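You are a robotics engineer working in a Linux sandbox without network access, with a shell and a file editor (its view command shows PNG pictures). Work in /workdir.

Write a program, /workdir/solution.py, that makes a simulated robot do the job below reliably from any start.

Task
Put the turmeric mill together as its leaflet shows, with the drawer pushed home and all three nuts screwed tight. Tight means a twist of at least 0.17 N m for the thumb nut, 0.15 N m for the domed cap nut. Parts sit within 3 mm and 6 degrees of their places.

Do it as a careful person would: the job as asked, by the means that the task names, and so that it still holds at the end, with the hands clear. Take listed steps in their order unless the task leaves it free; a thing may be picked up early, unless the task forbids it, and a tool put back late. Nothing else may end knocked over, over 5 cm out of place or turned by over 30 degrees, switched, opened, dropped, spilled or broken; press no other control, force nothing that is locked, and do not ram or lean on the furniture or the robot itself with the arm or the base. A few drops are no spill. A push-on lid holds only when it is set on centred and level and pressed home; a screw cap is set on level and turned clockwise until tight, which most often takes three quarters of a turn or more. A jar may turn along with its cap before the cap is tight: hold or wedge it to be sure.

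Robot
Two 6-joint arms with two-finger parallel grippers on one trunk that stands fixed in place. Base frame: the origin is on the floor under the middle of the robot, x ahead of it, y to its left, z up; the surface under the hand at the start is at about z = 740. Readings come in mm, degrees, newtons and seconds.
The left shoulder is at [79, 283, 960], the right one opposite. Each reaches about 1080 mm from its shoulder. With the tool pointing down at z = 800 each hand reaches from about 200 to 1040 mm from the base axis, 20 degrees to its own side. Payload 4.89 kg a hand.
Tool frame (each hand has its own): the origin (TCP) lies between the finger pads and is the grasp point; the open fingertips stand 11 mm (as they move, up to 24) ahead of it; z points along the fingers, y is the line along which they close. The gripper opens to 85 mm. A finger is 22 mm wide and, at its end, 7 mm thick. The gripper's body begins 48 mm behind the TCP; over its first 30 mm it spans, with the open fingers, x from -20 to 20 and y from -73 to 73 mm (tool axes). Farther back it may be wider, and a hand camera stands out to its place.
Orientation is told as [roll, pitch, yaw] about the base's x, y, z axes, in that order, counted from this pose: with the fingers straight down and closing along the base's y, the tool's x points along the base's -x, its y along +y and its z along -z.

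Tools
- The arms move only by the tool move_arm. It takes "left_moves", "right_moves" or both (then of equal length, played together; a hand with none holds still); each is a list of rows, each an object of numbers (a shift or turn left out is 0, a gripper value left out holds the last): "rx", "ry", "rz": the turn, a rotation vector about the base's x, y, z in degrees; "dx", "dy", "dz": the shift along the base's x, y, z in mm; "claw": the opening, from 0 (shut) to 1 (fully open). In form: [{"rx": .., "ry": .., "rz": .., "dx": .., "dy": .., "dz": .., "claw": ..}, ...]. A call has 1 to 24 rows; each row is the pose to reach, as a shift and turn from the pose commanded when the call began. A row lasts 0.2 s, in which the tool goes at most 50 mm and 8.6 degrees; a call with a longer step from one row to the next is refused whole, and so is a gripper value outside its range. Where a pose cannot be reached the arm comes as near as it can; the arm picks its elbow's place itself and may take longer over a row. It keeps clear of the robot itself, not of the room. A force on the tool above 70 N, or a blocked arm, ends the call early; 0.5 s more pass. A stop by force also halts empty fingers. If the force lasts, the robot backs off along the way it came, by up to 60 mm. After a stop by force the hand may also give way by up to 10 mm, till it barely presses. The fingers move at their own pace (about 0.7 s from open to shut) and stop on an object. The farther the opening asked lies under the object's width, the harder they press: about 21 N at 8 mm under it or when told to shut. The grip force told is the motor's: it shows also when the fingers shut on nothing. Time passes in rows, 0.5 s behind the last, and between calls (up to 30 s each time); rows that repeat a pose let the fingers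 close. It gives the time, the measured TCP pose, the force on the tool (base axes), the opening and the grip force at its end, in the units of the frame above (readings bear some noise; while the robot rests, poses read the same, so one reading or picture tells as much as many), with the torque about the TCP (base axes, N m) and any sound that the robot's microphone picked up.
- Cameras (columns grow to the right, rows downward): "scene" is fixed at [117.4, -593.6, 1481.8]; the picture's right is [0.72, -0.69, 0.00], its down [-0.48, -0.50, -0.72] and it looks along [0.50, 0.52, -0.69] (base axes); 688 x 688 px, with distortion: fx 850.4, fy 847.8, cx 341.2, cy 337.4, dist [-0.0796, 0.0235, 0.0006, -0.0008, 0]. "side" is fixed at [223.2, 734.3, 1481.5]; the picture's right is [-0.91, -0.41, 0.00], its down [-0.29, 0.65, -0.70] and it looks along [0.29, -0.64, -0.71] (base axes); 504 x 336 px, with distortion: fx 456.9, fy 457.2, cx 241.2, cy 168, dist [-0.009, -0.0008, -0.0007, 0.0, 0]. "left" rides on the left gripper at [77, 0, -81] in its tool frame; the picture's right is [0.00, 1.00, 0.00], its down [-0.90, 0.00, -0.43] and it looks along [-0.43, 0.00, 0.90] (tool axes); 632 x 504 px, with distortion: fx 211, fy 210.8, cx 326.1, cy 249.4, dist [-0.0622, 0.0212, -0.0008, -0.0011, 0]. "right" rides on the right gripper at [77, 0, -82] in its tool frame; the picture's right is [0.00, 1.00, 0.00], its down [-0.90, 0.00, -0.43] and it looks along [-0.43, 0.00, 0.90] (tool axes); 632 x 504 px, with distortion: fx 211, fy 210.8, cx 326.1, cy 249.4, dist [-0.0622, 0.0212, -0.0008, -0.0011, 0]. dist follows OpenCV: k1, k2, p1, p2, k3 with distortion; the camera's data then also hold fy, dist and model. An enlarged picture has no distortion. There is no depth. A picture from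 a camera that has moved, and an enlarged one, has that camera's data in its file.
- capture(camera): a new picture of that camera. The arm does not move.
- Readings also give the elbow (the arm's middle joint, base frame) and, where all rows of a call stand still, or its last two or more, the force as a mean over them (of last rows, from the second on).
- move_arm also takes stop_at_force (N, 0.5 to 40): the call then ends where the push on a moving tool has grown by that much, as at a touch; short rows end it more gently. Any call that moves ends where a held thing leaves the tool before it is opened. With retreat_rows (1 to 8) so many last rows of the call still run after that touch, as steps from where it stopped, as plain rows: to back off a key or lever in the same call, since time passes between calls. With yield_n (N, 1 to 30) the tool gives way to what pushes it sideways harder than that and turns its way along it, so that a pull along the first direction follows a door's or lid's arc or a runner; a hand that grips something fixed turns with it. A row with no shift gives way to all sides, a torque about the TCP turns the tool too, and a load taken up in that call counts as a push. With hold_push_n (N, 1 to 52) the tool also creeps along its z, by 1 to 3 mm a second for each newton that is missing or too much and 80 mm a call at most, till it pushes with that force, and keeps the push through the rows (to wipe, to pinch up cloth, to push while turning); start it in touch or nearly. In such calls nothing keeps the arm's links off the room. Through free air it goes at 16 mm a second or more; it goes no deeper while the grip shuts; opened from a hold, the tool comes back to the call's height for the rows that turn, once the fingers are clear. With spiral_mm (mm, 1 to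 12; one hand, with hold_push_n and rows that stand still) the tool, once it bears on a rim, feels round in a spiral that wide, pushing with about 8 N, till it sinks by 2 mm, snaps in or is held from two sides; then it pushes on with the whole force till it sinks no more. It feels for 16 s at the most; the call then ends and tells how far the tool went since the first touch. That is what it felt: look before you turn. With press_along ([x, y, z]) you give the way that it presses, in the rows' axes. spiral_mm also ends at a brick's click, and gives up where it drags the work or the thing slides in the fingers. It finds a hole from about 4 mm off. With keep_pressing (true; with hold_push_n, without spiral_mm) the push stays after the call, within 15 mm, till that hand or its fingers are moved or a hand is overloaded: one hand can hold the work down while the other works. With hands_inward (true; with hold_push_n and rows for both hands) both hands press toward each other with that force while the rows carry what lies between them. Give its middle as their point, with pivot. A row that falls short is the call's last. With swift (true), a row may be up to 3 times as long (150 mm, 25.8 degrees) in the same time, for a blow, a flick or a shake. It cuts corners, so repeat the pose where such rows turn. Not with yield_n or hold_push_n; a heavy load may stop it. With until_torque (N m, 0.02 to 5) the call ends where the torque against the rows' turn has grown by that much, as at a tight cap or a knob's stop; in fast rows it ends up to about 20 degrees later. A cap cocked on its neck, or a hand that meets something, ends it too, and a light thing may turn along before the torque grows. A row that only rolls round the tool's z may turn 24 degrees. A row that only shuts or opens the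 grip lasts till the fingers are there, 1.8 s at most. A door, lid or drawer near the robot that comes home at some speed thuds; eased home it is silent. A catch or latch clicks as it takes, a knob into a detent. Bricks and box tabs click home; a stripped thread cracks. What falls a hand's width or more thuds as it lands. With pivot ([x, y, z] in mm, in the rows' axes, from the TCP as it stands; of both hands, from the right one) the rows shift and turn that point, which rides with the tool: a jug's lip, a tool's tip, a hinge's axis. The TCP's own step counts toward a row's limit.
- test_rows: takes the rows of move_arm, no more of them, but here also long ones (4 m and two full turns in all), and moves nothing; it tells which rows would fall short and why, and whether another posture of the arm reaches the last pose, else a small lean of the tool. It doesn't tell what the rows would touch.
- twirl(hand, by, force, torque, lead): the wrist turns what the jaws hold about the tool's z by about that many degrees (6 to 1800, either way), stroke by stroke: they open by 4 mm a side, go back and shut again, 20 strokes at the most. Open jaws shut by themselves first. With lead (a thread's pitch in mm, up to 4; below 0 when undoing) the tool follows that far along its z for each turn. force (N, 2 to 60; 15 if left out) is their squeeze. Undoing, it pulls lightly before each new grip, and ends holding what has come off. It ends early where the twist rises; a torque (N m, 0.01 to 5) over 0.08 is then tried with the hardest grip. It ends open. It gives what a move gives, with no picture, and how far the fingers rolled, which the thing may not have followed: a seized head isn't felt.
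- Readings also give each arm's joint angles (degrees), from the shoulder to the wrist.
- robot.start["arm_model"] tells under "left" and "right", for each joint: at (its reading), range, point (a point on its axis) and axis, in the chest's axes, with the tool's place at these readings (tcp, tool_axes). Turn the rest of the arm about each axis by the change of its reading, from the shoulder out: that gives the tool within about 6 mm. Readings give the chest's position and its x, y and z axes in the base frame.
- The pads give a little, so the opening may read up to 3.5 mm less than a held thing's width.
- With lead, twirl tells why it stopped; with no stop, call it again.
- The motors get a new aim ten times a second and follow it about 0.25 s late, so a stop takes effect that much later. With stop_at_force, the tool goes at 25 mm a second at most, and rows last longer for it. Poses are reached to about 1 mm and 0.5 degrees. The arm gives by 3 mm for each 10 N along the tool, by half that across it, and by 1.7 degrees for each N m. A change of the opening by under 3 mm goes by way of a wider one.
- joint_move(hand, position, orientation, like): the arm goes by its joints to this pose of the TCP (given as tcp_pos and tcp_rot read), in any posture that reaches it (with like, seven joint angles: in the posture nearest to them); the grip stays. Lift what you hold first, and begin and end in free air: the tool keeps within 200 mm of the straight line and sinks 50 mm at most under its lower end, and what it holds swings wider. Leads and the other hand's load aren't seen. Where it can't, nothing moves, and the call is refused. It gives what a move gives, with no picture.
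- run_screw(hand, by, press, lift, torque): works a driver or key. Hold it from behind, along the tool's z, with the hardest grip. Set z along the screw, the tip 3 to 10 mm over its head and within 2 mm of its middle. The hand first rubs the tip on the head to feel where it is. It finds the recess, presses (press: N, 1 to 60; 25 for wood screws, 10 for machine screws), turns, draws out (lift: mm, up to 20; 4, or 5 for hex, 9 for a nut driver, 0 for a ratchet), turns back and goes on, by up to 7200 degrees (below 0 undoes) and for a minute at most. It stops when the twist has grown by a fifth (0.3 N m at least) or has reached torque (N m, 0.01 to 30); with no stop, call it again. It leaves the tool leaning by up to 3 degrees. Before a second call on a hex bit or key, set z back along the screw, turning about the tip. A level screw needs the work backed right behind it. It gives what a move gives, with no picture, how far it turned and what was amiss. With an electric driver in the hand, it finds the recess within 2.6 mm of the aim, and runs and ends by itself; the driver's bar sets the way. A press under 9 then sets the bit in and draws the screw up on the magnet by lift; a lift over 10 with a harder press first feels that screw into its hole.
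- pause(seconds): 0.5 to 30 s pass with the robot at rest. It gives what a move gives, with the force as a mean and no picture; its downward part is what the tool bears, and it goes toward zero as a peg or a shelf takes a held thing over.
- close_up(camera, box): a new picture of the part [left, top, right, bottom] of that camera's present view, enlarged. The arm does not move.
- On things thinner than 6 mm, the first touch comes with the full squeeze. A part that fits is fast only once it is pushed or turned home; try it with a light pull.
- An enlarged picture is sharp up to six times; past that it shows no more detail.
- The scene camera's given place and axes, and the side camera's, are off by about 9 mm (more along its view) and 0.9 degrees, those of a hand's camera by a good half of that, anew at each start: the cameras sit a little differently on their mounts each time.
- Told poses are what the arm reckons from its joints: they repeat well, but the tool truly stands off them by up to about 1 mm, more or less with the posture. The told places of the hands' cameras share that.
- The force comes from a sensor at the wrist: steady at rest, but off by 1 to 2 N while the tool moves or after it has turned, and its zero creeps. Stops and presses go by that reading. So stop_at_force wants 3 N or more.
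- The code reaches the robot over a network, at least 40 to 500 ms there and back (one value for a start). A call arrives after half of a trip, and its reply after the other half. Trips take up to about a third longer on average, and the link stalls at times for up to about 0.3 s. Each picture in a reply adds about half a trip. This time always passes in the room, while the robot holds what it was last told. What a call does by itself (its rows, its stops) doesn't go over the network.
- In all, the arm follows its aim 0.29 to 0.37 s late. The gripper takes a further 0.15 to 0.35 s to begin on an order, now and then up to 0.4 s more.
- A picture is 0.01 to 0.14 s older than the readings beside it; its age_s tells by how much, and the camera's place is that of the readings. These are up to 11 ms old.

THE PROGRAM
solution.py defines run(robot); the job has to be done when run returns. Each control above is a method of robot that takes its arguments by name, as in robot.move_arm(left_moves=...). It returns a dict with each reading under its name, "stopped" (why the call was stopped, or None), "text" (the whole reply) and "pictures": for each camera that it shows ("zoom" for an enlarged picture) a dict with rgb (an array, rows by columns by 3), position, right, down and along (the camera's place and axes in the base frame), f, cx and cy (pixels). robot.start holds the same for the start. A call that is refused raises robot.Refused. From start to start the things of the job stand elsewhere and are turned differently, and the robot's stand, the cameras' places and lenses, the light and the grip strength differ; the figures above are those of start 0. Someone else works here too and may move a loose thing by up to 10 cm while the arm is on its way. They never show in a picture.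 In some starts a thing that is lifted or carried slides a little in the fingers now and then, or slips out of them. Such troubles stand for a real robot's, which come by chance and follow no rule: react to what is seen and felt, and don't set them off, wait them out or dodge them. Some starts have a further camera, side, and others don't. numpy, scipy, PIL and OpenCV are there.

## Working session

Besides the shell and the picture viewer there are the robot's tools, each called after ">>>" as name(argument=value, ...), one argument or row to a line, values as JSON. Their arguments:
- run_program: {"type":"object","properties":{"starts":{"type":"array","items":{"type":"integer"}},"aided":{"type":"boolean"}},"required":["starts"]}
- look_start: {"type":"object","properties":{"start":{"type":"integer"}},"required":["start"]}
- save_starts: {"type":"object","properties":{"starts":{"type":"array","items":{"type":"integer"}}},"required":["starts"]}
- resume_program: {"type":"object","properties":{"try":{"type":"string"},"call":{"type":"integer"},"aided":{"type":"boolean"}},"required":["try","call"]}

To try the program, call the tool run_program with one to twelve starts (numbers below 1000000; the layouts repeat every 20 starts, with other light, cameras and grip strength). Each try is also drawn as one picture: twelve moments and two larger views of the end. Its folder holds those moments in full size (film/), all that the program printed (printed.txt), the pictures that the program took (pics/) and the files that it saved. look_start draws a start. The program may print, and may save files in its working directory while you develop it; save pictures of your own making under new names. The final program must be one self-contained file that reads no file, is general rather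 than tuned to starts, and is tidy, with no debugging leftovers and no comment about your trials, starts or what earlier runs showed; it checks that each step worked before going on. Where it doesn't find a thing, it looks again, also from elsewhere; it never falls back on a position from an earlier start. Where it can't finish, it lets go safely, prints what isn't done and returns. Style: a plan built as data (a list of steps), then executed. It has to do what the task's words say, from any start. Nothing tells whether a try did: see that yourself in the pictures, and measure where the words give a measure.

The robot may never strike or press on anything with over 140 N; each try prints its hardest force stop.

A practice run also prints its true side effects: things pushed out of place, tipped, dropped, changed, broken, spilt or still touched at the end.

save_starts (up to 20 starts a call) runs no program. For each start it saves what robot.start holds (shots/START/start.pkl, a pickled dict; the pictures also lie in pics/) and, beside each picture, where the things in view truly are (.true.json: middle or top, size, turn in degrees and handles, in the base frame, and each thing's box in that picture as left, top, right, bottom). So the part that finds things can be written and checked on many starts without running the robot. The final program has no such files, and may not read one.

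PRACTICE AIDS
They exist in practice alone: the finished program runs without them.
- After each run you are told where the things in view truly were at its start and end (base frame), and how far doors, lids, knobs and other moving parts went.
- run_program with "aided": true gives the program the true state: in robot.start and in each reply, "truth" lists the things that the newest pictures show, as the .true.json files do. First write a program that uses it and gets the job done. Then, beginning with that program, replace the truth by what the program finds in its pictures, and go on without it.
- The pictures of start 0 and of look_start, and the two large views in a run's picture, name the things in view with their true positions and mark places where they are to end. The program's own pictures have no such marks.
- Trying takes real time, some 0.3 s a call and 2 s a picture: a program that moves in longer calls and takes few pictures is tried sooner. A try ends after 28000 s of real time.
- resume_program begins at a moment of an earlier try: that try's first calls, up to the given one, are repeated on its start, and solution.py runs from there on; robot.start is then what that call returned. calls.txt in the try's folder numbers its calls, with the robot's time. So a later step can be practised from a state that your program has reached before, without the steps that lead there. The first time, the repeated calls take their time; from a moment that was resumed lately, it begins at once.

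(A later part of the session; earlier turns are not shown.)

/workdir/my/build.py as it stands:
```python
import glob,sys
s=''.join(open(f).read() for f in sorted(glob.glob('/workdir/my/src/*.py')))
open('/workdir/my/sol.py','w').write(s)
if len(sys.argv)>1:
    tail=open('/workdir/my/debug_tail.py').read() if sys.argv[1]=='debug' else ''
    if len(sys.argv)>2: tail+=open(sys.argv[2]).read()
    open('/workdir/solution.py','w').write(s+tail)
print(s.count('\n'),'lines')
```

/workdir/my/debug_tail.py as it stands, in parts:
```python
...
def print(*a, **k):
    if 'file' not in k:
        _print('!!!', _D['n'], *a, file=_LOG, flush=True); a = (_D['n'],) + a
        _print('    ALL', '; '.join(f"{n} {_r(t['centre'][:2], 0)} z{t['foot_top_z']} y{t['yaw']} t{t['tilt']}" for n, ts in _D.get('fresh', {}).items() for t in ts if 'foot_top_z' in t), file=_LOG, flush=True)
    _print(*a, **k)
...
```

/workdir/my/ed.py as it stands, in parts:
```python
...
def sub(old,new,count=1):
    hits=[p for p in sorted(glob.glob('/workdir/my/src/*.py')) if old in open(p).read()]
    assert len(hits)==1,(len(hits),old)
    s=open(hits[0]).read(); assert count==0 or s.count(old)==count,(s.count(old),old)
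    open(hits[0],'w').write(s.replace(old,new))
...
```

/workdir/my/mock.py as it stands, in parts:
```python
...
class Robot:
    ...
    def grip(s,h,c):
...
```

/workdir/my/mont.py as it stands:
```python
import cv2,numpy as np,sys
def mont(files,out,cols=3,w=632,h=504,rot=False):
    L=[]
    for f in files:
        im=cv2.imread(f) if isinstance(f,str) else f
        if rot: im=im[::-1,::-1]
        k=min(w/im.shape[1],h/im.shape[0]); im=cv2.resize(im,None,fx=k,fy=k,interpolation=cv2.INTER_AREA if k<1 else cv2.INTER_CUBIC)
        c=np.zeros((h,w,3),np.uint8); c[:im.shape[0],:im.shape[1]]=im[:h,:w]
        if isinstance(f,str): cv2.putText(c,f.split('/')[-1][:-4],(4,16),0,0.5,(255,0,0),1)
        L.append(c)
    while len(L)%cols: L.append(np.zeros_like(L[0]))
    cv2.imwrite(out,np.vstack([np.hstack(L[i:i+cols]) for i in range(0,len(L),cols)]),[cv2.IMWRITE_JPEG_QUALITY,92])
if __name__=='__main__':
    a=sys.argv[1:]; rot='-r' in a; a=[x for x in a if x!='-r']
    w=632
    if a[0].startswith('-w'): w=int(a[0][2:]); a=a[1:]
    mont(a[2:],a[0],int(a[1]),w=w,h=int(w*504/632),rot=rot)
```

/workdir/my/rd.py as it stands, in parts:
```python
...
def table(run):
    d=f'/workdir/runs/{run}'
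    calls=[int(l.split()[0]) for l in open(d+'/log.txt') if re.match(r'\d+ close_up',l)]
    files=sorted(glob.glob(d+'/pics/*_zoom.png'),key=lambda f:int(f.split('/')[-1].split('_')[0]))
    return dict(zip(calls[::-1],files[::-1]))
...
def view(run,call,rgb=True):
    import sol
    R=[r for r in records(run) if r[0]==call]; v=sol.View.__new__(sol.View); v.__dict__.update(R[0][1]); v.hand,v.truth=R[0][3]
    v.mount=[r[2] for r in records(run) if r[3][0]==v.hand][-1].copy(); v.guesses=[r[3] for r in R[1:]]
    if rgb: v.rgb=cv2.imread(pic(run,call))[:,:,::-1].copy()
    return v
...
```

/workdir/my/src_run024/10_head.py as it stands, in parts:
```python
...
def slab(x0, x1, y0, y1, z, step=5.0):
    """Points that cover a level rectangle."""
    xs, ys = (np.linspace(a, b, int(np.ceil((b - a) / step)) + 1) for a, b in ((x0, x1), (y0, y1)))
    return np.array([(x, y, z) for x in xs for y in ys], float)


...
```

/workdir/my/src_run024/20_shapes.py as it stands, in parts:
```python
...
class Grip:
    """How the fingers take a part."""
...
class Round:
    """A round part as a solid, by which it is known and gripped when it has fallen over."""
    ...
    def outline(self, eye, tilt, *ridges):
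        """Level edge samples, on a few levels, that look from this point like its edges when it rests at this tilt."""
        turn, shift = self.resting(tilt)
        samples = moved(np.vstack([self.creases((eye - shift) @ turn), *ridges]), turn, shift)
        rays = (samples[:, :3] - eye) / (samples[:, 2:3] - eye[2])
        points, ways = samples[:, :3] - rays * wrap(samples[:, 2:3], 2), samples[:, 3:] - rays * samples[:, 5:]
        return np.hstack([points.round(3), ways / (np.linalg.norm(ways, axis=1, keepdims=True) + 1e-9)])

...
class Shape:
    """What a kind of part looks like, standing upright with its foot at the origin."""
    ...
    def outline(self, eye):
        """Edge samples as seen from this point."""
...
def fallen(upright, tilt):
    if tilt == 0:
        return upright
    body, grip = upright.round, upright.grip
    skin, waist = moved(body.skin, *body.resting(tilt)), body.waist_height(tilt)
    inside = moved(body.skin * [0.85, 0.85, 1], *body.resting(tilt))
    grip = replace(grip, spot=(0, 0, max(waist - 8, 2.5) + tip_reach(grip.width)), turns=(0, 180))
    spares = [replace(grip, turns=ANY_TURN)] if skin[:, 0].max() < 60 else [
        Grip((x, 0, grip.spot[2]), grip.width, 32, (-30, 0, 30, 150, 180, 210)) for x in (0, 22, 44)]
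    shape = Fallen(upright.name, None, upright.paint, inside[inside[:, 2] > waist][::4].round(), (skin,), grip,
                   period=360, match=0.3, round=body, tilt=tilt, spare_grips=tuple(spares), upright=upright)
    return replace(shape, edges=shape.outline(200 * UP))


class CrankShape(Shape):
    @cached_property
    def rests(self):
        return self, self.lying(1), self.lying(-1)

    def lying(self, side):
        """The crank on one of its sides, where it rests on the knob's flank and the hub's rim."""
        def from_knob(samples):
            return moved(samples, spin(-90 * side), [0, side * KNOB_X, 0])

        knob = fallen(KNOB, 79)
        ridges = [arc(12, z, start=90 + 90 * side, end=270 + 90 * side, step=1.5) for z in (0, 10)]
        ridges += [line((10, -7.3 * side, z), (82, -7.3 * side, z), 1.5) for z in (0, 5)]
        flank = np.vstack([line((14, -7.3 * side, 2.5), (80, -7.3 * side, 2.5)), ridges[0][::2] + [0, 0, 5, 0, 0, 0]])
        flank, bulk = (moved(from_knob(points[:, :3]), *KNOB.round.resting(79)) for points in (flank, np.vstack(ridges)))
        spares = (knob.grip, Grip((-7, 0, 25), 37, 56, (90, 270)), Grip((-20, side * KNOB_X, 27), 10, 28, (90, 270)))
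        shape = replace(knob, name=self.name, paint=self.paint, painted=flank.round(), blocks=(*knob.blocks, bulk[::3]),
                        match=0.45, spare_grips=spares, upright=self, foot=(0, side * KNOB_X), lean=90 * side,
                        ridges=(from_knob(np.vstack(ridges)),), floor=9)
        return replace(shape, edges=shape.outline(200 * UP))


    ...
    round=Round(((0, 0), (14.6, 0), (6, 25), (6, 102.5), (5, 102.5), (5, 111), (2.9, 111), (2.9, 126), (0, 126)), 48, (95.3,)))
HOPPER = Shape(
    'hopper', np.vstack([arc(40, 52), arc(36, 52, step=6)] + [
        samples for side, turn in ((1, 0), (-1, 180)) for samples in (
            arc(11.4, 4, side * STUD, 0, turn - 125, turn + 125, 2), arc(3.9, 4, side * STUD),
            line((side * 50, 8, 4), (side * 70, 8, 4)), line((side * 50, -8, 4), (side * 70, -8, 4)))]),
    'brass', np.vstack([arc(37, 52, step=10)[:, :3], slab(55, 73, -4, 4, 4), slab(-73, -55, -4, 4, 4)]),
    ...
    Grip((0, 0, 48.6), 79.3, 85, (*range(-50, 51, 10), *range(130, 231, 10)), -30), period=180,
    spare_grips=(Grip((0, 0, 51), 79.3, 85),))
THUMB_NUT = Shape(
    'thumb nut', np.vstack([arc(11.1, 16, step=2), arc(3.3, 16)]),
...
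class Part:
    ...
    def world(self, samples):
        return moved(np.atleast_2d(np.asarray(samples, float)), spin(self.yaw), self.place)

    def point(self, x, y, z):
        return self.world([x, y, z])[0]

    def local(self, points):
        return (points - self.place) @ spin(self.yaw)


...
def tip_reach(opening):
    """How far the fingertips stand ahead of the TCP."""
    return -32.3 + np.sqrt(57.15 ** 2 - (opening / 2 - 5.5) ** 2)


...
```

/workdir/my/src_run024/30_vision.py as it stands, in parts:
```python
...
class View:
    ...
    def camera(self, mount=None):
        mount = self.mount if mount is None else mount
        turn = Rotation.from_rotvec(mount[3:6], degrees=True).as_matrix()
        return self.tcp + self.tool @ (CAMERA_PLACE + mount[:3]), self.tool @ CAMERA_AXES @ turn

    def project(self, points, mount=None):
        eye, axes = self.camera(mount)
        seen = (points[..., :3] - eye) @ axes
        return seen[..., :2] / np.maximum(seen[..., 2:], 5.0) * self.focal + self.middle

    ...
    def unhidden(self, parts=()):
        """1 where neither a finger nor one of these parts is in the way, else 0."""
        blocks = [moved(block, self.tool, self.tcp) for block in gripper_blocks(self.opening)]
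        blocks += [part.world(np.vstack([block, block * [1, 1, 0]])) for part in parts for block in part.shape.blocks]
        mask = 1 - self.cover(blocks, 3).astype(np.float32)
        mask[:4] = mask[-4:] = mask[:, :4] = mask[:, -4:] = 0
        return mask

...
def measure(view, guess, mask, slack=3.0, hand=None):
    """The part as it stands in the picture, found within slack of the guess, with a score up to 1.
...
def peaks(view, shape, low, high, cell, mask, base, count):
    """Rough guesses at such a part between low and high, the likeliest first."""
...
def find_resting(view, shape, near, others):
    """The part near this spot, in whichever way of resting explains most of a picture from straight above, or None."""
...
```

```bash
cd /workdir/my; cat src/30_vision.py
```

```text
# ---------------------------------------------------------------- seeing

TALLEST = 270.0


def ramp(value, zero, one):
    return np.clip((value - zero) / (one - zero), 0, 1)


def sample(image, pixels, smooth=cv2.INTER_LINEAR):
    pixels = pixels.astype(np.float32)
    return cv2.remap(image, pixels[..., 0], pixels[..., 1], smooth)


def robust(errors, scale):
    """Errors reshaped so that a least-squares fit pays little heed to the large ones."""
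    return np.sign(errors) * scale * np.sqrt(np.log1p((errors / scale) ** 2))


class View:
    """A picture from a hand's camera, with the tool's pose when it was taken."""

    def __init__(self, picture, tcp, opening, mount):
        self.rgb = picture['rgb']
        self.focal, self.middle = picture['f'], np.array([picture['cx'], picture['cy']])
        axes = np.column_stack([picture['right'], picture['down'], picture['along']])
        self.tool = Rotation.from_matrix(axes).as_matrix() @ CAMERA_AXES.T
        self.tcp, self.opening, self.mount = np.array(tcp, float), opening, mount

    def camera(self, mount=None):
        mount = self.mount if mount is None else mount
        turn = Rotation.from_rotvec(mount[3:6], degrees=True).as_matrix()
        return self.tcp + self.tool @ (CAMERA_PLACE + mount[:3]), self.tool @ CAMERA_AXES @ turn

    def project(self, points, mount=None):
        eye, axes = self.camera(mount)
        seen = (points[..., :3] - eye) @ axes
        return seen[..., :2] / np.maximum(seen[..., 2:], 5.0) * self.focal + self.middle

    def scale(self, point):
        """Pixels to a millimetre at this point."""
        eye, axes = self.camera()
        return self.focal / max((point[:3] - eye) @ axes[:, 2], 5.0)

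    def ground(self):
        """The stretch of table in the picture, as its lowest and highest x and y."""
        eye, axes = self.camera()
        rows, columns = self.rgb.shape[:2]
        corners = np.array([(0, 0), (columns, 0), (0, rows), (columns, rows)])
        rays = np.column_stack([(corners - self.middle) / self.focal, np.ones(4)]) @ axes.T
        spots = eye + rays * ((eye[2] - TABLE) / np.maximum(-rays[:, 2:], 0.6))
        return spots[:, :2].min(0), spots[:, :2].max(0)

    def cover(self, blocks, grow=0):
        """A mask of the pixels that these convex blocks take up."""
        mask = np.zeros(self.rgb.shape[:2], np.uint8)
        for block in blocks:
            pixels = np.clip(self.project(block), -1e4, 1e4).astype(np.int32)
            cv2.fillConvexPoly(mask, cv2.convexHull(pixels), 1)
        return cv2.dilate(mask, np.ones((2 * grow + 1,) * 2, np.uint8))

    def unhidden(self, parts=()):
        """1 where neither a finger nor one of these parts is in the way, else 0."""
        blocks = [moved(block, self.tool, self.tcp) for block in gripper_blocks(self.opening)]
        blocks += [part.world(np.vstack([block, block * [1, 1, 0]])) for part in parts for block in part.shape.blocks]
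        mask = 1 - self.cover(blocks, 3).astype(np.float32)
        mask[:4] = mask[-4:] = mask[:, :4] = mask[:, -4:] = 0
        return mask

    @cached_property
    def tones(self):
        """Brightness and two colour differences, weighted so that shadows make weak edges."""
        red, green, blue = cv2.split(cv2.GaussianBlur(np.sqrt(self.rgb.astype(np.float32) / 255), (0, 0), 0.8))
        return cv2.merge([(red + green + blue) * 0.58, (red - green) * 1.8, (green - blue) * 1.8])

    @cached_property
    def paints(self):
        """How much each pixel has of each paint, judged against the colour of the table's wood."""
        red, green, blue = cv2.split(np.log(cv2.GaussianBlur(self.rgb.astype(np.float32), (0, 0), 1.0) + 8))
        redness, warmth = red - green, green - blue
        wood = (warmth > 0.25) & (warmth < 0.75) & (redness > 0.03) & (redness < 0.8 * warmth)
        if wood.mean() < 0.01:
            wood[:] = True
        redness = redness - float(np.median(redness[wood]))
        warmth = warmth / max(float(np.median(warmth[wood])), 0.25)
        light = green - float(np.median(green[wood]))
        brown = ramp(redness + 0.35 * (1 - warmth), 0.07, 0.14) * ramp(warmth, 0.25, 0.4)
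        return {
            'grey': ramp(warmth, 0.72, 0.52) * ramp(light, -0.75, -0.45),
            'black': ramp(warmth, 0.8, 0.6) * ramp(light, -0.25, -0.5),
            'dark': ramp(warmth, 1.15, 0.9) * ramp(light, -0.15, -0.4),
            'brass': ramp(warmth, 1.3, 1.7),
            'brown': brown,
            'glare': ramp(np.minimum(red, blue), 5.3, 5.45),
            'wood': ramp(warmth, 0.58, 0.72) * ramp(warmth, 1.5, 1.3) * ramp(light, -0.9, -0.6) * (1 - brown),
        }

    def edge_profiles(self, samples, reach, mount=None):
        """Each sample's pixel and normal, and the strength of an edge at each offset along that normal."""
        pixels = self.project(samples, mount)
        along = self.project(samples[:, :3] + 0.1 * samples[:, 3:], mount) - pixels
        along /= np.linalg.norm(along, axis=1, keepdims=True) + 1e-9
        normals = along[:, ::-1] * [-1, 1]
        offsets = np.arange(-np.ceil(reach) - 1, np.ceil(reach) + 1.1, 0.5)
        across = pixels[:, None] + normals[:, None] * offsets[:, None]
        tones = np.mean([sample(self.tones, across + along[:, None] * k, cv2.INTER_CUBIC) for k in range(-2, 3)], 0)
        return pixels, normals, offsets[1:-1], np.linalg.norm(tones[:, 2:] - tones[:, :-2], axis=2)

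    def find_edges(self, samples, reach, mask, mount=None):
        """The clearest edge within reach of each sample: pixels, normals, and weights (0 where none shows)."""
        pixels, normals, offsets, strength = self.edge_profiles(samples, reach, mount)
        left, peak, right = strength[:, :-2], strength[:, 1:-1], strength[:, 2:]
        merit = peak * (peak >= left) * (peak >= right) * np.exp(-(offsets[1:-1] / reach) ** 2)
        pick = np.arange(len(samples)), merit.argmax(1)
        bend = np.minimum(left[pick] - 2 * peak[pick] + right[pick], -1e-9)
        shift = offsets[1:-1][pick[1]] + 0.25 * (left[pick] - right[pick]) / bend * (merit[pick] > 0)
        weight = ramp(peak[pick], 0.008, 0.035) * (merit[pick] > 0) * sample(mask, pixels[None])[0]
        return pixels + normals * shift[:, None], normals, weight

    def edge_errors(self, samples, edges, mount=None):
        pixels, normals, weight = edges
        return ((self.project(samples, mount) - pixels) * normals).sum(1) * weight


def sweep(view, shape, edges, low, high, cell, yaws, mask, base):
    """How well the shape fits the picture at each cell between low and high: its best score and yaw there."""
    pad = int(shape.radius / cell) + 3
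    columns, rows = ((high - low) / cell).astype(int) + 1
    xs, ys = low[0] + cell * np.arange(-pad, columns + pad), low[1] + cell * np.arange(-pad, rows + pad)
    blur = max(0.4 * cell * view.scale(at_height((low + high) / 2, base)), 0.3)
    layers = cv2.GaussianBlur(np.dstack([view.tones, view.paints[shape.paint]]), (0, 0), blur)
    stride = 3 if cell > 2 else 1
    edges, painted = edges[::stride], shape.painted[::stride]

    @cache
    def level(z):
        pixels = view.project(np.dstack(np.broadcast_arrays(xs[None], ys[:, None], base + z)))
        flat, seen = sample(layers, pixels), cv2.erode(sample(mask, pixels), np.ones((3, 3), np.uint8))
        gx, gy = (cv2.Sobel(flat[..., :3], cv2.CV_32F, i, 1 - i) / 8 for i in (1, 0))
        straight, slanted = (gy * gy - gx * gx).sum(2), (-2 * gx * gy).sum(2)
        weight = seen / (np.hypot(straight, slanted) + 0.02 ** 2)
        return straight * weight, slanted * weight, flat[..., 3] * seen

    @cache
    def votes(z, direction):
        if direction is None:
            return level(z)[2] * (0.35 / len(painted))
        cosine, sine, _ = heading(2 * direction) * 0.65 / len(edges)
        return level(z)[0] * float(cosine) + level(z)[1] * float(sine)

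    scores = np.zeros((len(yaws), rows, columns), np.float32)
    points = np.vstack([edges[:, :3], painted])
    directions = np.degrees(np.arctan2(edges[:, 4], edges[:, 3]))
    for total, yaw in zip(scores, yaws):
        spots = np.round((points @ spin(yaw).T)[:, :2] / cell).astype(int) + pad
        kinds = list(np.round((directions + yaw) / 15) * 15 % 180) + [None] * len(painted)
        for (column, row), z, kind in zip(spots, points[:, 2], kinds):
            total += votes(z, kind)[row:row + rows, column:column + columns]
    return scores.max(0), np.asarray(yaws, float)[scores.argmax(0)]


def fit_pose(view, samples_at, guess, spread, mask, reaches=(1.5, 0.8)):
    """Adjusts the numbers in guess till the edge samples that they give lie on the picture's edges."""
    values = np.array(guess, float)
    scale = view.scale(samples_at(values).mean(0))
    for reach in reaches:
        reach = max(reach * scale, 1.5)
        edges = view.find_edges(samples_at(values), reach, mask)
        values = least_squares(lambda v: np.r_[robust(view.edge_errors(samples_at(v), edges), reach / 4),
                                               (v - guess) / spread], values, max_nfev=12).x
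    return values


def support(view, samples, mask):
    """The share of the samples that lie on an edge, and the share that is in view."""
    slack = max(0.6 * view.scale(samples.mean(0)), 1.0)
    pixels, _, offsets, strength = view.edge_profiles(samples, 3 * slack)
    near = strength[:, np.abs(offsets) <= slack].max(1)
    seen = sample(mask, pixels[None])[0]
    clear = ramp(near, 0.01, 0.04) * ramp(near / (strength.max(1) + 1e-6), 0.3, 0.8)
    return float((clear * seen).sum() / max(seen.sum(), 1.0)), float(seen.mean())


def paint_share(view, paint, points, mask):
    pixels = view.project(points)[None]
    seen = sample(mask, pixels)
    return float((sample(view.paints[paint], pixels) * seen).sum() / max(seen.sum(), 1.0))


def measure(view, guess, mask, slack=3.0, hand=None):
    """The part as it stands in the picture, found within slack of the guess, with a score up to 1.

    A part in a hand with this yaw stays midway between the fingers, and square to them if they are on its flats.
    """
    shape, z, axes = guess.shape, guess.place[2], spin(hand or 0)[:2, :2]
    cell, turning = max(0.6, slack / 12), shape.period and (hand is None or len(shape.grip.turns) > 2)
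    turns = np.arange(-1.5 * slack, 1.51 * slack, 1.5 * cell) / shape.radius if turning else np.zeros(1)
    outline, low = shape.outline(guess.local(view.camera()[0])), guess.place[:2] - slack
    scores, yaws = sweep(view, shape, outline, low, low + 2 * slack, cell, guess.yaw + np.degrees(turns), mask, z)
    shifts = (cell * np.indices(scores.shape)[::-1].reshape(2, -1).T - slack) @ axes
    best = np.argmax(scores.ravel() - (hand is not None) * (np.abs(shifts[:, 1]) > 0.5))

    def part_at(values):
        return Part(shape, at_height(guess.place[:2] + axes @ values[:2], z), values[2])

    part = part_at(fit_pose(view, lambda values: part_at(values).world(outline), [*shifts[best], yaws.flat[best]],
                            [3, 3 if hand is None else 0.05, 3 if turning else 0.01], mask))
    edges, seen = support(view, part.world(outline), mask)
    paint, glare = (paint_share(view, kind, part.world(shape.painted), mask) for kind in (shape.paint, 'glare'))
    part.clarity = edges * ramp(seen, 0.2, 0.6)
    part.score = part.clarity * (0.2 + 0.8 * ramp(paint + glare / 2, 0.1, 0.7))
    return part


def peaks(view, shape, low, high, cell, mask, base, count):
    """Rough guesses at such a part between low and high, the likeliest first."""
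    low, high = np.maximum(low, view.ground()[0]), np.minimum(high, view.ground()[1])
    if (high <= low).any():
        return
    yaws = np.arange(0, shape.period, 140 * cell / shape.radius) if shape.period else [0]
    scores, best_yaws = sweep(view, shape, shape.edges, low, high, cell, yaws, mask, base)
    for _ in range(count):
        row, column = np.unravel_index(scores.argmax(), scores.shape)
        if scores[row, column] > 0.2:
            place = at_height(low + cell * np.array([column, row]), base)
            yield Part(shape, place, best_yaws[row, column], float(scores[row, column]))
        cv2.circle(scores, (int(column), int(row)), int(15 / cell), 0, -1)


def find_part(views, shape, others, base, near=np.zeros(2), reach=2000.0):
    """The best match for such a part on the table, apart from the others, or None."""
    masks = [view.unhidden(others) for view in views]
    taken = cKDTree(np.vstack([part.world(part.shape.solid)[:, :2] for part in others] + [(1e4, 0)]))
    guesses = [guess for view, mask in zip(views, masks) for guess in
               peaks(view, shape, near[:2] - reach, near[:2] + reach, 2.5 if shape.period else 1.3, mask, base, 4)]
    found, tried = [], []
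    for guess in sorted(guesses, key=lambda guess: -guess.score):
        if len(tried) == 6 or any(gap(guess.place, old.place) < 4 and abs(wrap(guess.yaw - old.yaw)) < 9
                                  for old in tried):
            continue
        tried.append(guess)
        sights = []
        for view, mask in zip(views, masks):
            if sample(mask, view.project(guess.world(shape.edges))[None]).mean() > 0.6:
                part = measure(view, guess, mask, 4.0)
                around = paint_share(view, 'wood', part.world(shape.surround), mask)
                part.score *= 0.1 + 0.9 * ramp(around, 0.45, 0.8)
                sights.append(part)
        if sights:
            part = max(sights, key=lambda sight: sight.score)
            overlap = np.mean(taken.query(part.world(shape.solid)[:, :2])[0] < 3)
            part.score = (part.score + np.mean([sight.score for sight in sights])) / 2 * ramp(overlap, 0.6, 0.3)
            found.append(part)
    best = max(found, key=lambda part: part.score, default=None)
    return best if best and best.score > shape.match else None


def find_strays(view, shape, others, base):
    """Spots with the part's paint on them and bare table round them, the clearest first."""
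    cell, (low, high) = 2.0, view.ground()
    xs, ys = (np.arange(a, b, cell) for a, b in zip(low, high))
    pixels = view.project(np.dstack(np.broadcast_arrays(xs[None], ys[:, None], base + 10)))
    seen = sample(view.unhidden(others), pixels)
    paint, odd = sample(view.paints[shape.paint], pixels) * seen, (1 - sample(view.paints['wood'], pixels)) * seen
    wide = 2 * int(min(shape.rests[0].radius, 45) * 1.5 / cell) + 9
    scores = cv2.blur(paint, (7, 7)) * ramp(cv2.blur(odd, (wide, wide)), 0.7, 0.4)
    while scores.max() > 0.15:
        row, column = np.unravel_index(scores.argmax(), scores.shape)
        yield np.array([xs[column], ys[row], base])
        cv2.circle(scores, (int(column), int(row)), int(30 / cell), 0, -1)


def evidence(view, part, mask):
    """How much of the part's edges the picture shows, less how much of them it doesn't."""
    shape, eye = part.shape, part.local(view.camera()[0])
    samples = part.world(shape.round.outline(eye, 0) if shape.round and not shape.tilt else shape.outline(eye))
    slack, strengths = max(0.5 * view.scale(samples.mean(0)), 1.0), []
    for ways in (samples[:, 3:], np.cross(samples[:, 3:], UP)):
        pixels, _, offsets, strength = view.edge_profiles(np.hstack([samples[:, :3], ways]), slack)
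        strengths.append(strength[:, np.abs(offsets) <= slack].max(1) ** 2)
    along, across = strengths
    return float(((along - across) / (along + across + 0.015 ** 2) - 0.5) @ sample(mask, pixels[None])[0])


def find_resting(view, shape, near, others):
    """The part near this spot, in whichever way of resting explains most of a picture from straight above, or None."""
    mask, found = view.unhidden(others), []
    for rest in shape.rests:
        low, high = near[:2] - rest.radius - 5, near[:2] + rest.radius + 5
        for guess in peaks(view, rest, low, high, 1.0, mask, near[2], 1):
            turns = (0, 90, 180, 270) if rest.tilt % 180 else (0,)
            found += [measure(view, replace(guess, yaw=guess.yaw + turn), mask) for turn in turns]
    found = [part for part in found if part.score > part.shape.match]
    return max(found, key=lambda part: 50 * part.clarity + evidence(view, part, mask), default=None)


def find_hexagon(view, collar):
    """The foot and yaw of the shaft's hexagon, from its near flats and the shoulder that shows in the collar, or None."""
    def rim(values):
        return arc(6, z, *values[:2], toward - 90, toward + 90, 0.6)

    def flats(values):
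        bearings = toward + np.arange(-75, 76, 5.0)
        return np.array([[*(at_height(values, z) + heading(way) * 3.78 / heading(off)[0]), *heading(way - off + 90)]
                         for way, off in zip(bearings, wrap(bearings - values[2] - 30, 60))])

    mask = view.unhidden()
    collar = measure(view, collar, mask)
    toward, z = bearing(view.camera()[0] - collar.place), collar.place[2] + 14
    middle = fit_pose(view, rim, collar.place[:2], 2, mask, (1.2, 0.8, 0.4))
    fits = [fit_pose(view, lambda v: np.vstack([flats(v), rim(v)]), [*middle, yaw], [1, 1, 60], mask, (0.5, 0.3, 0.3))
            for yaw in range(0, 60, 15)]
    best = max(fits, key=lambda values: view.edge_profiles(flats(values), 1)[3][:, 2].mean())
    if collar.clarity > 0.4 and support(view, rim(best), mask)[0] > 0.6:
        return Part(SHAFT, at_height(best, z), best[2])
    return None


def find_box(view, near=np.zeros(2), reach=2000.0):
    """The box in a picture whose camera may sit a little off its told place, or None."""
    mask = view.unhidden()
    for guess in peaks(view, BOX, near[:2] - reach, near[:2] + reach, 4.0, mask, TABLE, 1):
        pose = fit_pose(view, lambda v: moved(BOX.edges, spin(v[3]), v[:3]), [*guess.place, guess.yaw],
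                        [20, 20, 20, 10], mask, (8, 4, 2, 1))
        box = Part(BOX, pose[:3], pose[3])
        edges, seen = support(view, box.world(BOX.edges), mask)
        box.score = edges * seen * paint_share(view, 'brown', box.world(BOX.painted), mask)
        if box.score > 0.3:
            return box
    return None


def calibrate(box_views, boxes, finger_view):
    """The camera's mount and the box, fitted to the edges of the box and of the open fingers."""
    def box_edges(values):
        return moved(BOX.edges, spin(values[9]), values[6:9])

    def errors(values):
        pairs = [(view, box_edges(values), found) for view, found in zip(box_views, edges)]
        pairs += [(finger_view, pads, pad_edges)] if pad_edges else []
        misses = [robust(view.edge_errors(samples, found, values[:6]), softness) for view, samples, found in pairs]
        return np.concatenate(misses + [values[:3] / 10, values[3:6] / 0.7, [(values[8] - TABLE) / 2]])

    pads = moved(PAD_EDGES, finger_view.tool, finger_view.tcp)
    yaws = [boxes[0].yaw + wrap(box.yaw - boxes[0].yaw, 90) for box in boxes]
    edges = [view.find_edges(moved(BOX.edges, spin(yaw), box.place), 3, view.unhidden())
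             for view, box, yaw in zip(box_views, boxes, yaws)]
    pad_edges, softness = None, 5.0
    values = least_squares(errors, np.r_[np.zeros(6), boxes[0].place[:2], TABLE, yaws[0]]).x
    for reach in (14, 7, 3, 2):
        edges = [view.find_edges(box_edges(values), 3, view.unhidden(), values[:6]) for view in box_views]
        pad_edges = finger_view.find_edges(pads, reach, np.ones(finger_view.rgb.shape[:2], np.float32), values[:6])
        softness = max(reach / 8, 0.4)
        values = least_squares(errors, values).x
    return values[:6], Part(BOX, values[6:9], values[9])


def opening_contrast(view, box):
    """How much less red the box's front wall is in the middle than at its ends; it is so where the drawer goes in."""
    def redness(x0, x1):
        wall = np.vstack([line((x0, -62, z), (x1, -62, z), 2) for z in (20, 25, 30, 35)])
        red, green, _ = np.median(sample(view.rgb, view.project(box.world(wall))[None])[0], 0) + 8.0
        return np.log(red / green)

    return float(min(redness(-56, -38), redness(38, 56)) - redness(-22, 22))


def map_clutter(views, parts):
    """Points on top of whatever is neither bare table nor a part, taken to be higher the wider it is."""
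    cell = 5.0
    grid = np.dstack(np.broadcast_arrays(np.arange(150, 1150, cell)[None], np.arange(-800, 800, cell)[:, None], TABLE))
    framed, shown, wood = np.zeros((3, *grid.shape[:2]))
    for view in views:
        pixels = view.project(grid)
        clear = sample(view.unhidden(parts), pixels) > 0.99
        framed += sample(view.unhidden(), pixels) > 0.99
        shown += clear
        wood += clear * sample(view.paints['wood'], pixels)
    clutter = ((framed == 0) | (wood < 0.5 * shown)).astype(np.uint8)
    for operation, size in ((cv2.MORPH_OPEN, 2), (cv2.MORPH_CLOSE, 9), (cv2.MORPH_OPEN, 5)):
        clutter = cv2.morphologyEx(clutter, operation, np.ones((size, size), np.uint8))
    count, regions, sizes, _ = cv2.connectedComponentsWithStats(1 - clutter)
    if count > 1:
        clutter = (regions != 1 + sizes[1:, cv2.CC_STAT_AREA].argmax()).astype(np.uint8)
    grid[..., 2] += np.minimum(20 + 2.6 * cell * cv2.distanceTransform(clutter, cv2.DIST_L2, 5), TALLEST)
    return grid[::2, ::2][clutter[::2, ::2] > 0]
```

```bash
cd /workdir/my; cat rd.py ed.py; grep -n 'find_resting' ../runs/024_start69/log.txt | head -40 | awk '{printf "%s ", $4}'; echo; ls ../runs/024_start69/pics | sed -n 25,40p; cat data.py | head -40
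```

```text
"""run data: pic(run,call) -> path; view(run,call) -> View; CLI: python3 rd.py [-wN] out cols run:call,call ..."""
import glob,pickle,sys,re,cv2,numpy as np,functools
@functools.cache
def table(run):
    d=f'/workdir/runs/{run}'
    calls=[int(l.split()[0]) for l in open(d+'/log.txt') if re.match(r'\d+ close_up',l)]
    files=sorted(glob.glob(d+'/pics/*_zoom.png'),key=lambda f:int(f.split('/')[-1].split('_')[0]))
    return dict(zip(calls[::-1],files[::-1]))
def pic(run,call): return table(run)[call]
@functools.cache
def records(run): return pickle.load(open(f'/workdir/runs/{run}/views.pkl','rb'))
def view(run,call,rgb=True):
    import sol
    R=[r for r in records(run) if r[0]==call]; v=sol.View.__new__(sol.View); v.__dict__.update(R[0][1]); v.hand,v.truth=R[0][3]
    v.mount=[r[2] for r in records(run) if r[3][0]==v.hand][-1].copy(); v.guesses=[r[3] for r in R[1:]]
    if rgb: v.rgb=cv2.imread(pic(run,call))[:,:,::-1].copy()
    return v
if __name__=='__main__':
    from mont import mont
    a=sys.argv[1:]; w=480
    if a[0].startswith('-w'): w=int(a[0][2:]); a=a[1:]
    L=[]
    for s in a[2:]:
        r,c=s.split(':')
        for k in c.split(','):
            im=cv2.imread(pic(r,int(k))); cv2.putText(im,f'{r}:{k}',(4,20),0,0.7,(255,0,0),2); L.append(im)
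    mont(L,a[0],int(a[1]),w=w,h=int(w*504/632))
import glob
def sub(old,new,count=1):
    hits=[p for p in sorted(glob.glob('/workdir/my/src/*.py')) if old in open(p).read()]
    assert len(hits)==1,(len(hits),old)
    s=open(hits[0]).read(); assert count==0 or s.count(old)==count,(s.count(old),old)
    open(hits[0],'w').write(s.replace(old,new))
def between(a,b,new):
    """replace from the start of a up to (not including) b"""
    hits=[p for p in sorted(glob.glob('/workdir/my/src/*.py')) if a in open(p).read()]
    assert len(hits)==1,(len(hits),a)
    s=open(hits[0]).read(); assert s.count(a)==1,a
    i=s.index(a); j=s.index(b,i+len(a)) if b else len(s)
    open(hits[0],'w').write(s[:i]+new+s[j:])
86 89 91 96 98 100 104 106 108 112 114 119 121 123 127 129 138 140 142 164 167 171 173 175 183 194 217 219 221 226 228 230 234 236 238 242 244 249 251 253 
019_zoom.json
019_zoom.png
021_zoom.json
021_zoom.png
024_zoom.json
024_zoom.png
026_zoom.json
026_zoom.png
029_zoom.json
029_zoom.png
033_zoom.json
033_zoom.png
042_zoom.json
042_zoom.png
058_zoom.json
058_zoom.png
import pickle,numpy as np,cv2,time
from sol import *
import sol
np.set_printoptions(suppress=True,linewidth=200,precision=2)
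cal=pickle.load(open('/workdir/my/cal3.pkl','rb'))
SH={'mill box':BOX,'mill drawer':DRAWER,'ring burr':RING,'burr shaft':SHAFT,'mill hopper':HOPPER,'thumb nut':THUMB_NUT,'hopper lid':LID,'grind collar':COLLAR,'mill crank':CRANK,'domed cap nut':CAP_NUT}
def tpart(t):
    sh=SH[t['name']]; p=at_height(t['centre'],t['foot_top_z'][0]); y=t['yaw']
    if sh is CRANK: p=p-38.5*heading(y)
    if sh is HOPPER: y+=45
    return Part(sh,p,y)
def load(s):
    L=pickle.load(open(f'/workdir/runs/014_start{s}/log.pkl','rb')); V={}; T={}
    for e in L:
        V[e[0]]=View(e[1],e[2],85,cal[s,e[0].split('_')[0]][:6].copy())
        for t in e[5]:
            if t['name'] in SH: T[t['name'],tuple(t['centre'])]=tpart(t)
    return V,list(T.values())
STARTS=(1,5,8,10,13,15,17,18)
def draw(v,samples,im=None,col=(0,255,0)):
    im=v.rgb[:,:,::-1].copy() if im is None else im
    for u in v.project(samples): cv2.circle(im,tuple(np.round(u*8).astype(int)),8,col,-1,cv2.LINE_AA,3)
    return im
```

```bash
cd /workdir/my; python3 rd.py -w520 a.jpg 3 024_start69:76,86,89,91,98,100
```

```text
(no output)
```

View /workdir/my/a.jpg

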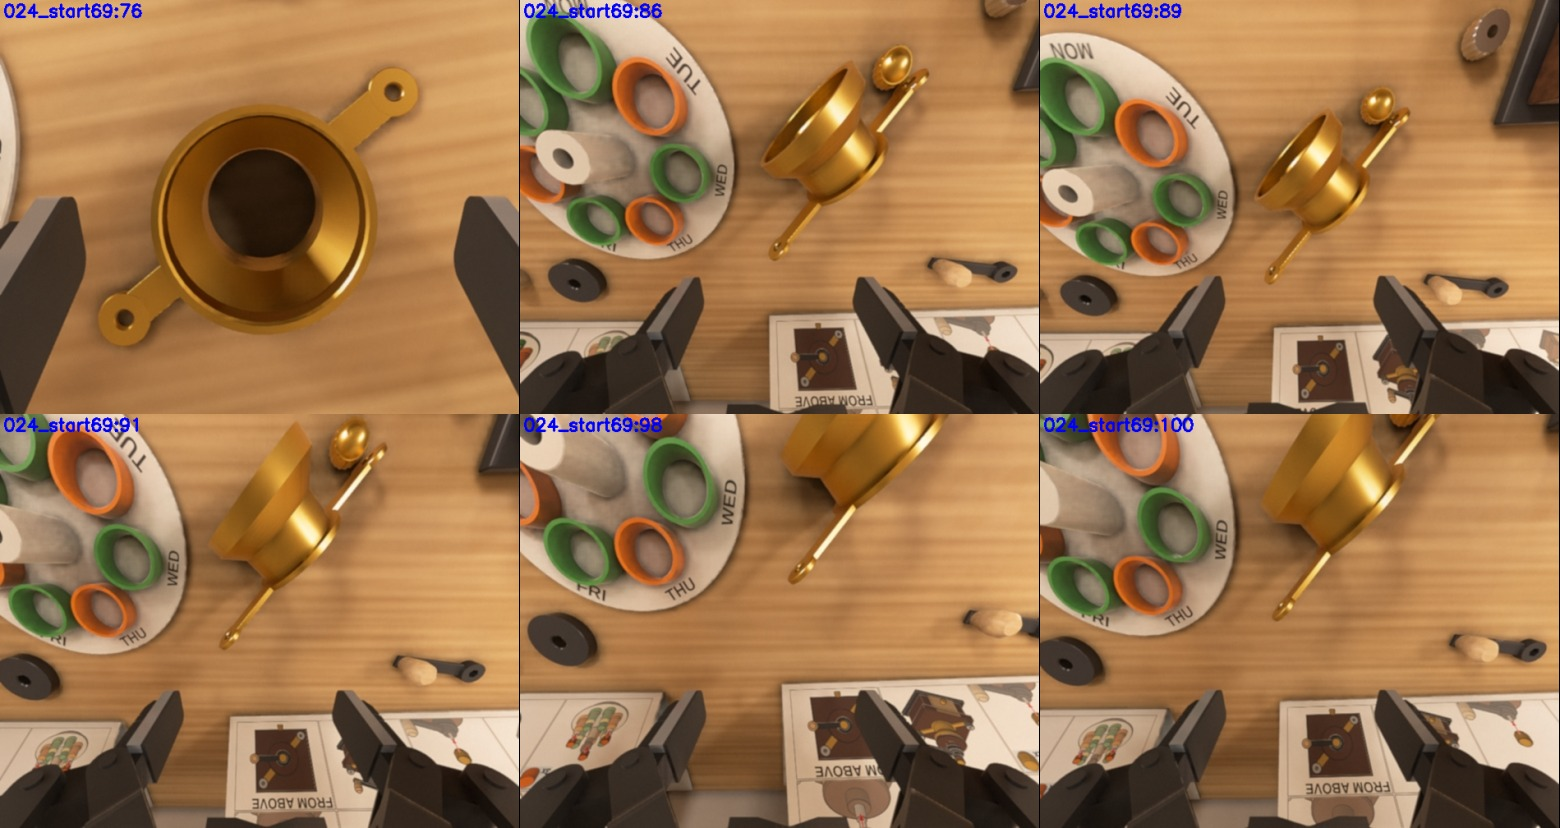

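```bash
cd /workdir/my; python3 build.py; cat > t26.py <<'EOF'
from data import *
import rd
from mont import mont
V=[rd.view('024_start69',c) for c in (86,89,91,100)]
def body(p):
    return Round(((25,0),(p[0],0),(p[0],p[1]),(p[2],p[1]),(p[2],p[3]),(p[4],p[5]),(p[4],52),(36,52)),46,(81,))
p=np.array([33,4,28,27,40,41.])
sh=fallen(replace(HOPPER,round=body(p)),81)
v=V[0]
t=time.time()
g=next(peaks(v,sh,np.array([530,-360.]),np.array([650,-240.]),1.0,v.unhidden(),740,1)); print(g.place,g.yaw,g.score,time.time()-t)
ims=[]
for v in V:
    m=measure(v,g,v.unhidden(),4); print(m.place,m.yaw,m.score,m.clarity)
    u=v.project(m.point(-15,0,40)); 
    k=4; big=cv2.resize(v.rgb[:,:,::-1],None,fx=k,fy=k,interpolation=cv2.INTER_CUBIC)
    for q in v.project(m.world(sh.outline(m.local(v.camera()[0])))): cv2.circle(big,tuple(np.round((q+.5)*k).astype(int)),2,(0,255,0),-1)
    ims.append(cv2.getRectSubPix(big,(900,900),tuple(map(float,u*k))))
mont(ims,'a.jpg',2,w=750,h=750)
EOF
python3 t26.py
```

```text
1993 lines
[ 570. -310.  740.] 227.54553530034798 0.7717606425285339 2.315525531768799
[ 570.52 -310.35  740.  ] 227.88119419271908 0.8113848567008972 0.8113848567008972
[ 570.4  -310.36  740.  ] 227.84186934116843 0.8001127243041992 0.8001127243041992
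[ 570.39 -310.59  740.  ] 227.4904347253925 0.7482951283454895 0.7482951283454895
[ 570.29 -310.71  740.  ] 227.78872264556472 0.7228995561599731 0.7228995561599731
```

View /workdir/my/a.jpg

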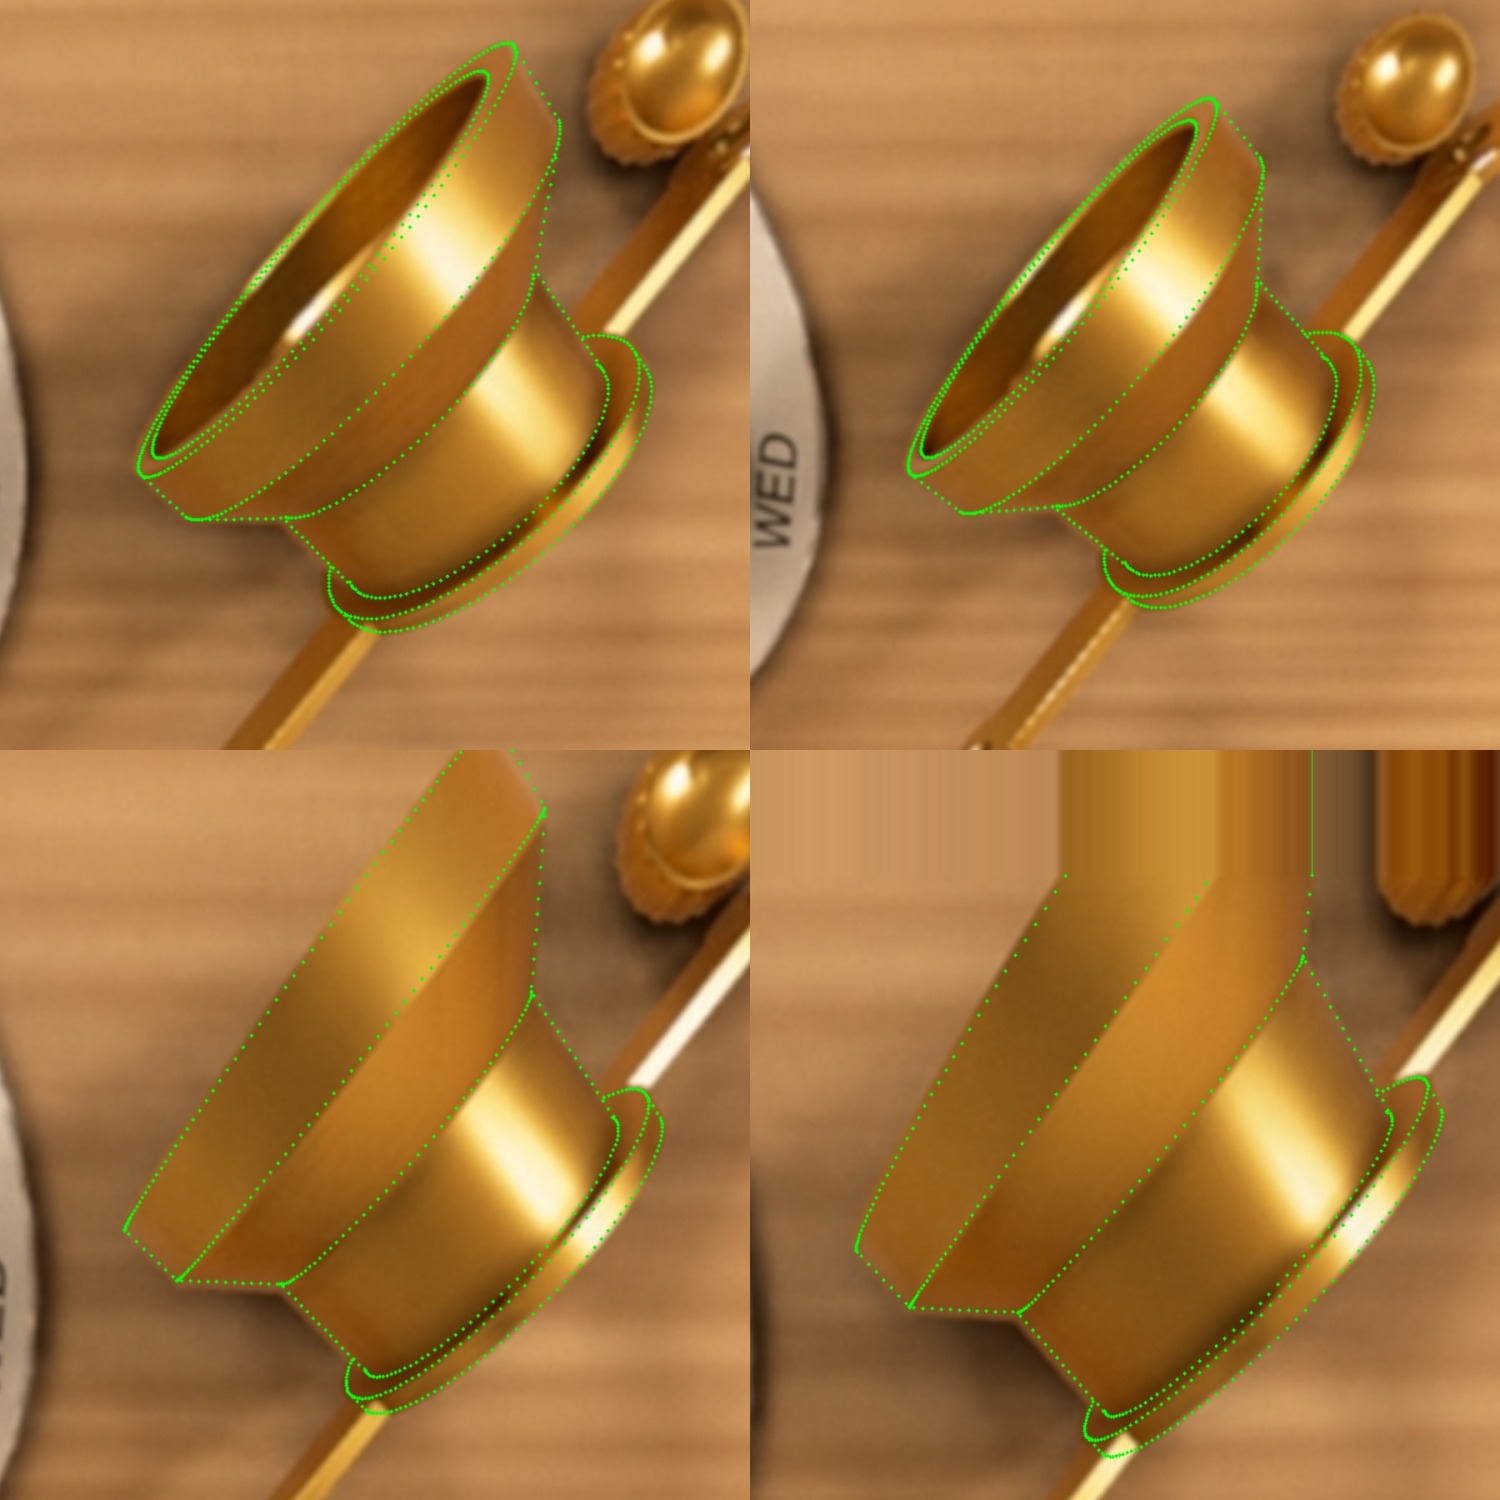

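```bash
cd /workdir/my; cat > e3.py <<'EOF'
from ed import *
sub("""    grip = replace(grip, spot=(0, 0, max(waist - 8, 2.5) + tip_reach(grip.width)), turns=(0, 180))
""","""    grip = Grip((0, 0, max(waist - 8, 2.5) + tip_reach(grip.width)), grip.width, grip.opening, (0, 180))
""")
sub("""class CrankShape(Shape):
""","""class HopperShape(Shape):
    @cached_property
    def rests(self):
        \"\"\"On its side it rests on its flange and its rim, and can roll only till an ear touches the table.\"\"\"
        side = fallen(self, 81)
        return self, replace(side, blocks=(*side.blocks, slab(-50, -36, -90, 90, 70)), spare_grips=(), lean=90)


class CrankShape(Shape):
""")
sub("""HOPPER = Shape(
""","""HOPPER = HopperShape(
""")
sub("""    spare_grips=(Grip((0, 0, 51), 79.3, 85),))
""","""    spare_grips=(Grip((0, 0, 51), 79.3, 85),),
    round=Round(((25, 0), (33.4, 0), (33.4, 4), (28.6, 4), (28.6, 27), (40, 40.5), (40, 52), (36, 52)), 46))
""")
EOF
python3 e3.py; python3 build.py; cat > t26.py <<'EOF'
from data import *
import rd
for c,spot in ((86,(580,-330)),(89,(556,-308)),(91,(601,-308))):
    v=rd.view('024_start69',c); t=time.time()
    p=find_resting(v,HOPPER,np.array([*spot,740.]),[]); print(p and (p.shape.tilt,p.place,p.yaw,p.score),time.time()-t)
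v=rd.view('024_start69',76); p=find_resting(v,HOPPER,np.array([648,-264,740.]),[]); print(p and (p.shape.tilt,p.place,p.yaw,p.score))
s=HOPPER.rests[1]; print(s.grips, s.radius, s.height)
EOF
python3 t26.py | cut -c1-700; cat mkresume.py; sed -n 1,200p mock.py | grep -n -i 'drop' | head -20
```

```text
2002 lines
(81, array([ 570.43, -310.88,  740.  ]), np.float64(227.3698479080638), np.float64(0.8094789385795593)) 13.489377975463867
(81, array([ 570.45, -310.73,  740.  ]), np.float64(227.42000836110327), np.float64(0.7824751138687134)) 12.57823634147644
(81, array([ 570.65, -310.99,  740.  ]), np.float64(227.59258849508194), np.float64(0.7835626602172852)) 15.39687180519104
(0.0, array([ 647.94, -264.06,  740.  ]), np.float64(119.93326560603761), np.float64(0.95864337682724))
(Grip(spot=(0, 0, np.float64(45.814629935675576)), width=79.3, opening=85, turns=(0, 180), pitch=0.0, ahead=0.0, rough=False), Grip(spot=(np.float64(-5.064081955384896), 0, np.float64(39.334425092942354)), width=79.3, opening=85, turns=(180,), pitch=np.float64(27.0), ahead=0.0, rough=False)) 102.95630140987001 80.65814540963576
"""python3 mkresume.py RUN 'step words' [extra.py] -> builds solution.py for resume_program; prints call number"""
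import sys,glob,base64,json,os,re
run,words=sys.argv[1:3]
f=[f for f in glob.glob(f'/workdir/runs/{run}/state_*.pkl') if words.replace(' ','_') in f][0]
n,name=re.match(r'state_(\d+)_(.*)\.pkl',os.path.basename(f)).groups()
lens={h:dict(f=211,cx=326.1,cy=249.4) for h in('left','right')}
st=run.split('start')[1]
for h in lens:
    for d in sorted(glob.glob(f'/workdir/runs/*_start{st}')):
        if os.path.exists(f'{d}/pics/000_{h}.json'):
            j=json.load(open(f'{d}/pics/000_{h}.json')); lens[h]={k:j[k] for k in('f','cx','cy')}; break
s=f"\n_D['resume']=({n},{name.replace('_',' ')!r},{base64.b64encode(open(f,'rb').read()).decode()!r},{lens})\n"
if len(sys.argv)>3: s+=open(sys.argv[3]).read()
open('/workdir/my/x_resume.py','w').write(s); os.system('python3 /workdir/my/build.py debug /workdir/my/x_resume.py'); print('try',run,'call',n)
27:        s.clutter=np.vstack(cl); s.clock=0; s.n=0; s.held={'left':None,'right':None}; s.turns={}; s.worst={}; s.step=''; s.picks=0; s.tq=0; s.carried=0; s.rng=np.random.default_rng(n+int(os.environ.get('SEED',0))); s.drops={k:s.rng.uniform(20,250) for k in os.environ.get('DROP','').split(',')}
87:                if H and H.part.shape.name in s.drops and s.carried>s.drops[H.part.shape.name]:
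88:                    pt=H.part; del s.drops[pt.shape.name]; pt.shape=s.rng.choice(pt.shape.rests[1:] or pt.shape.rests); pt.yaw=s.rng.uniform(-180,180)
93:                    print('   drop',pt.shape.name,pt.shape.tilt,pt.place.round(),round(pt.yaw))
```

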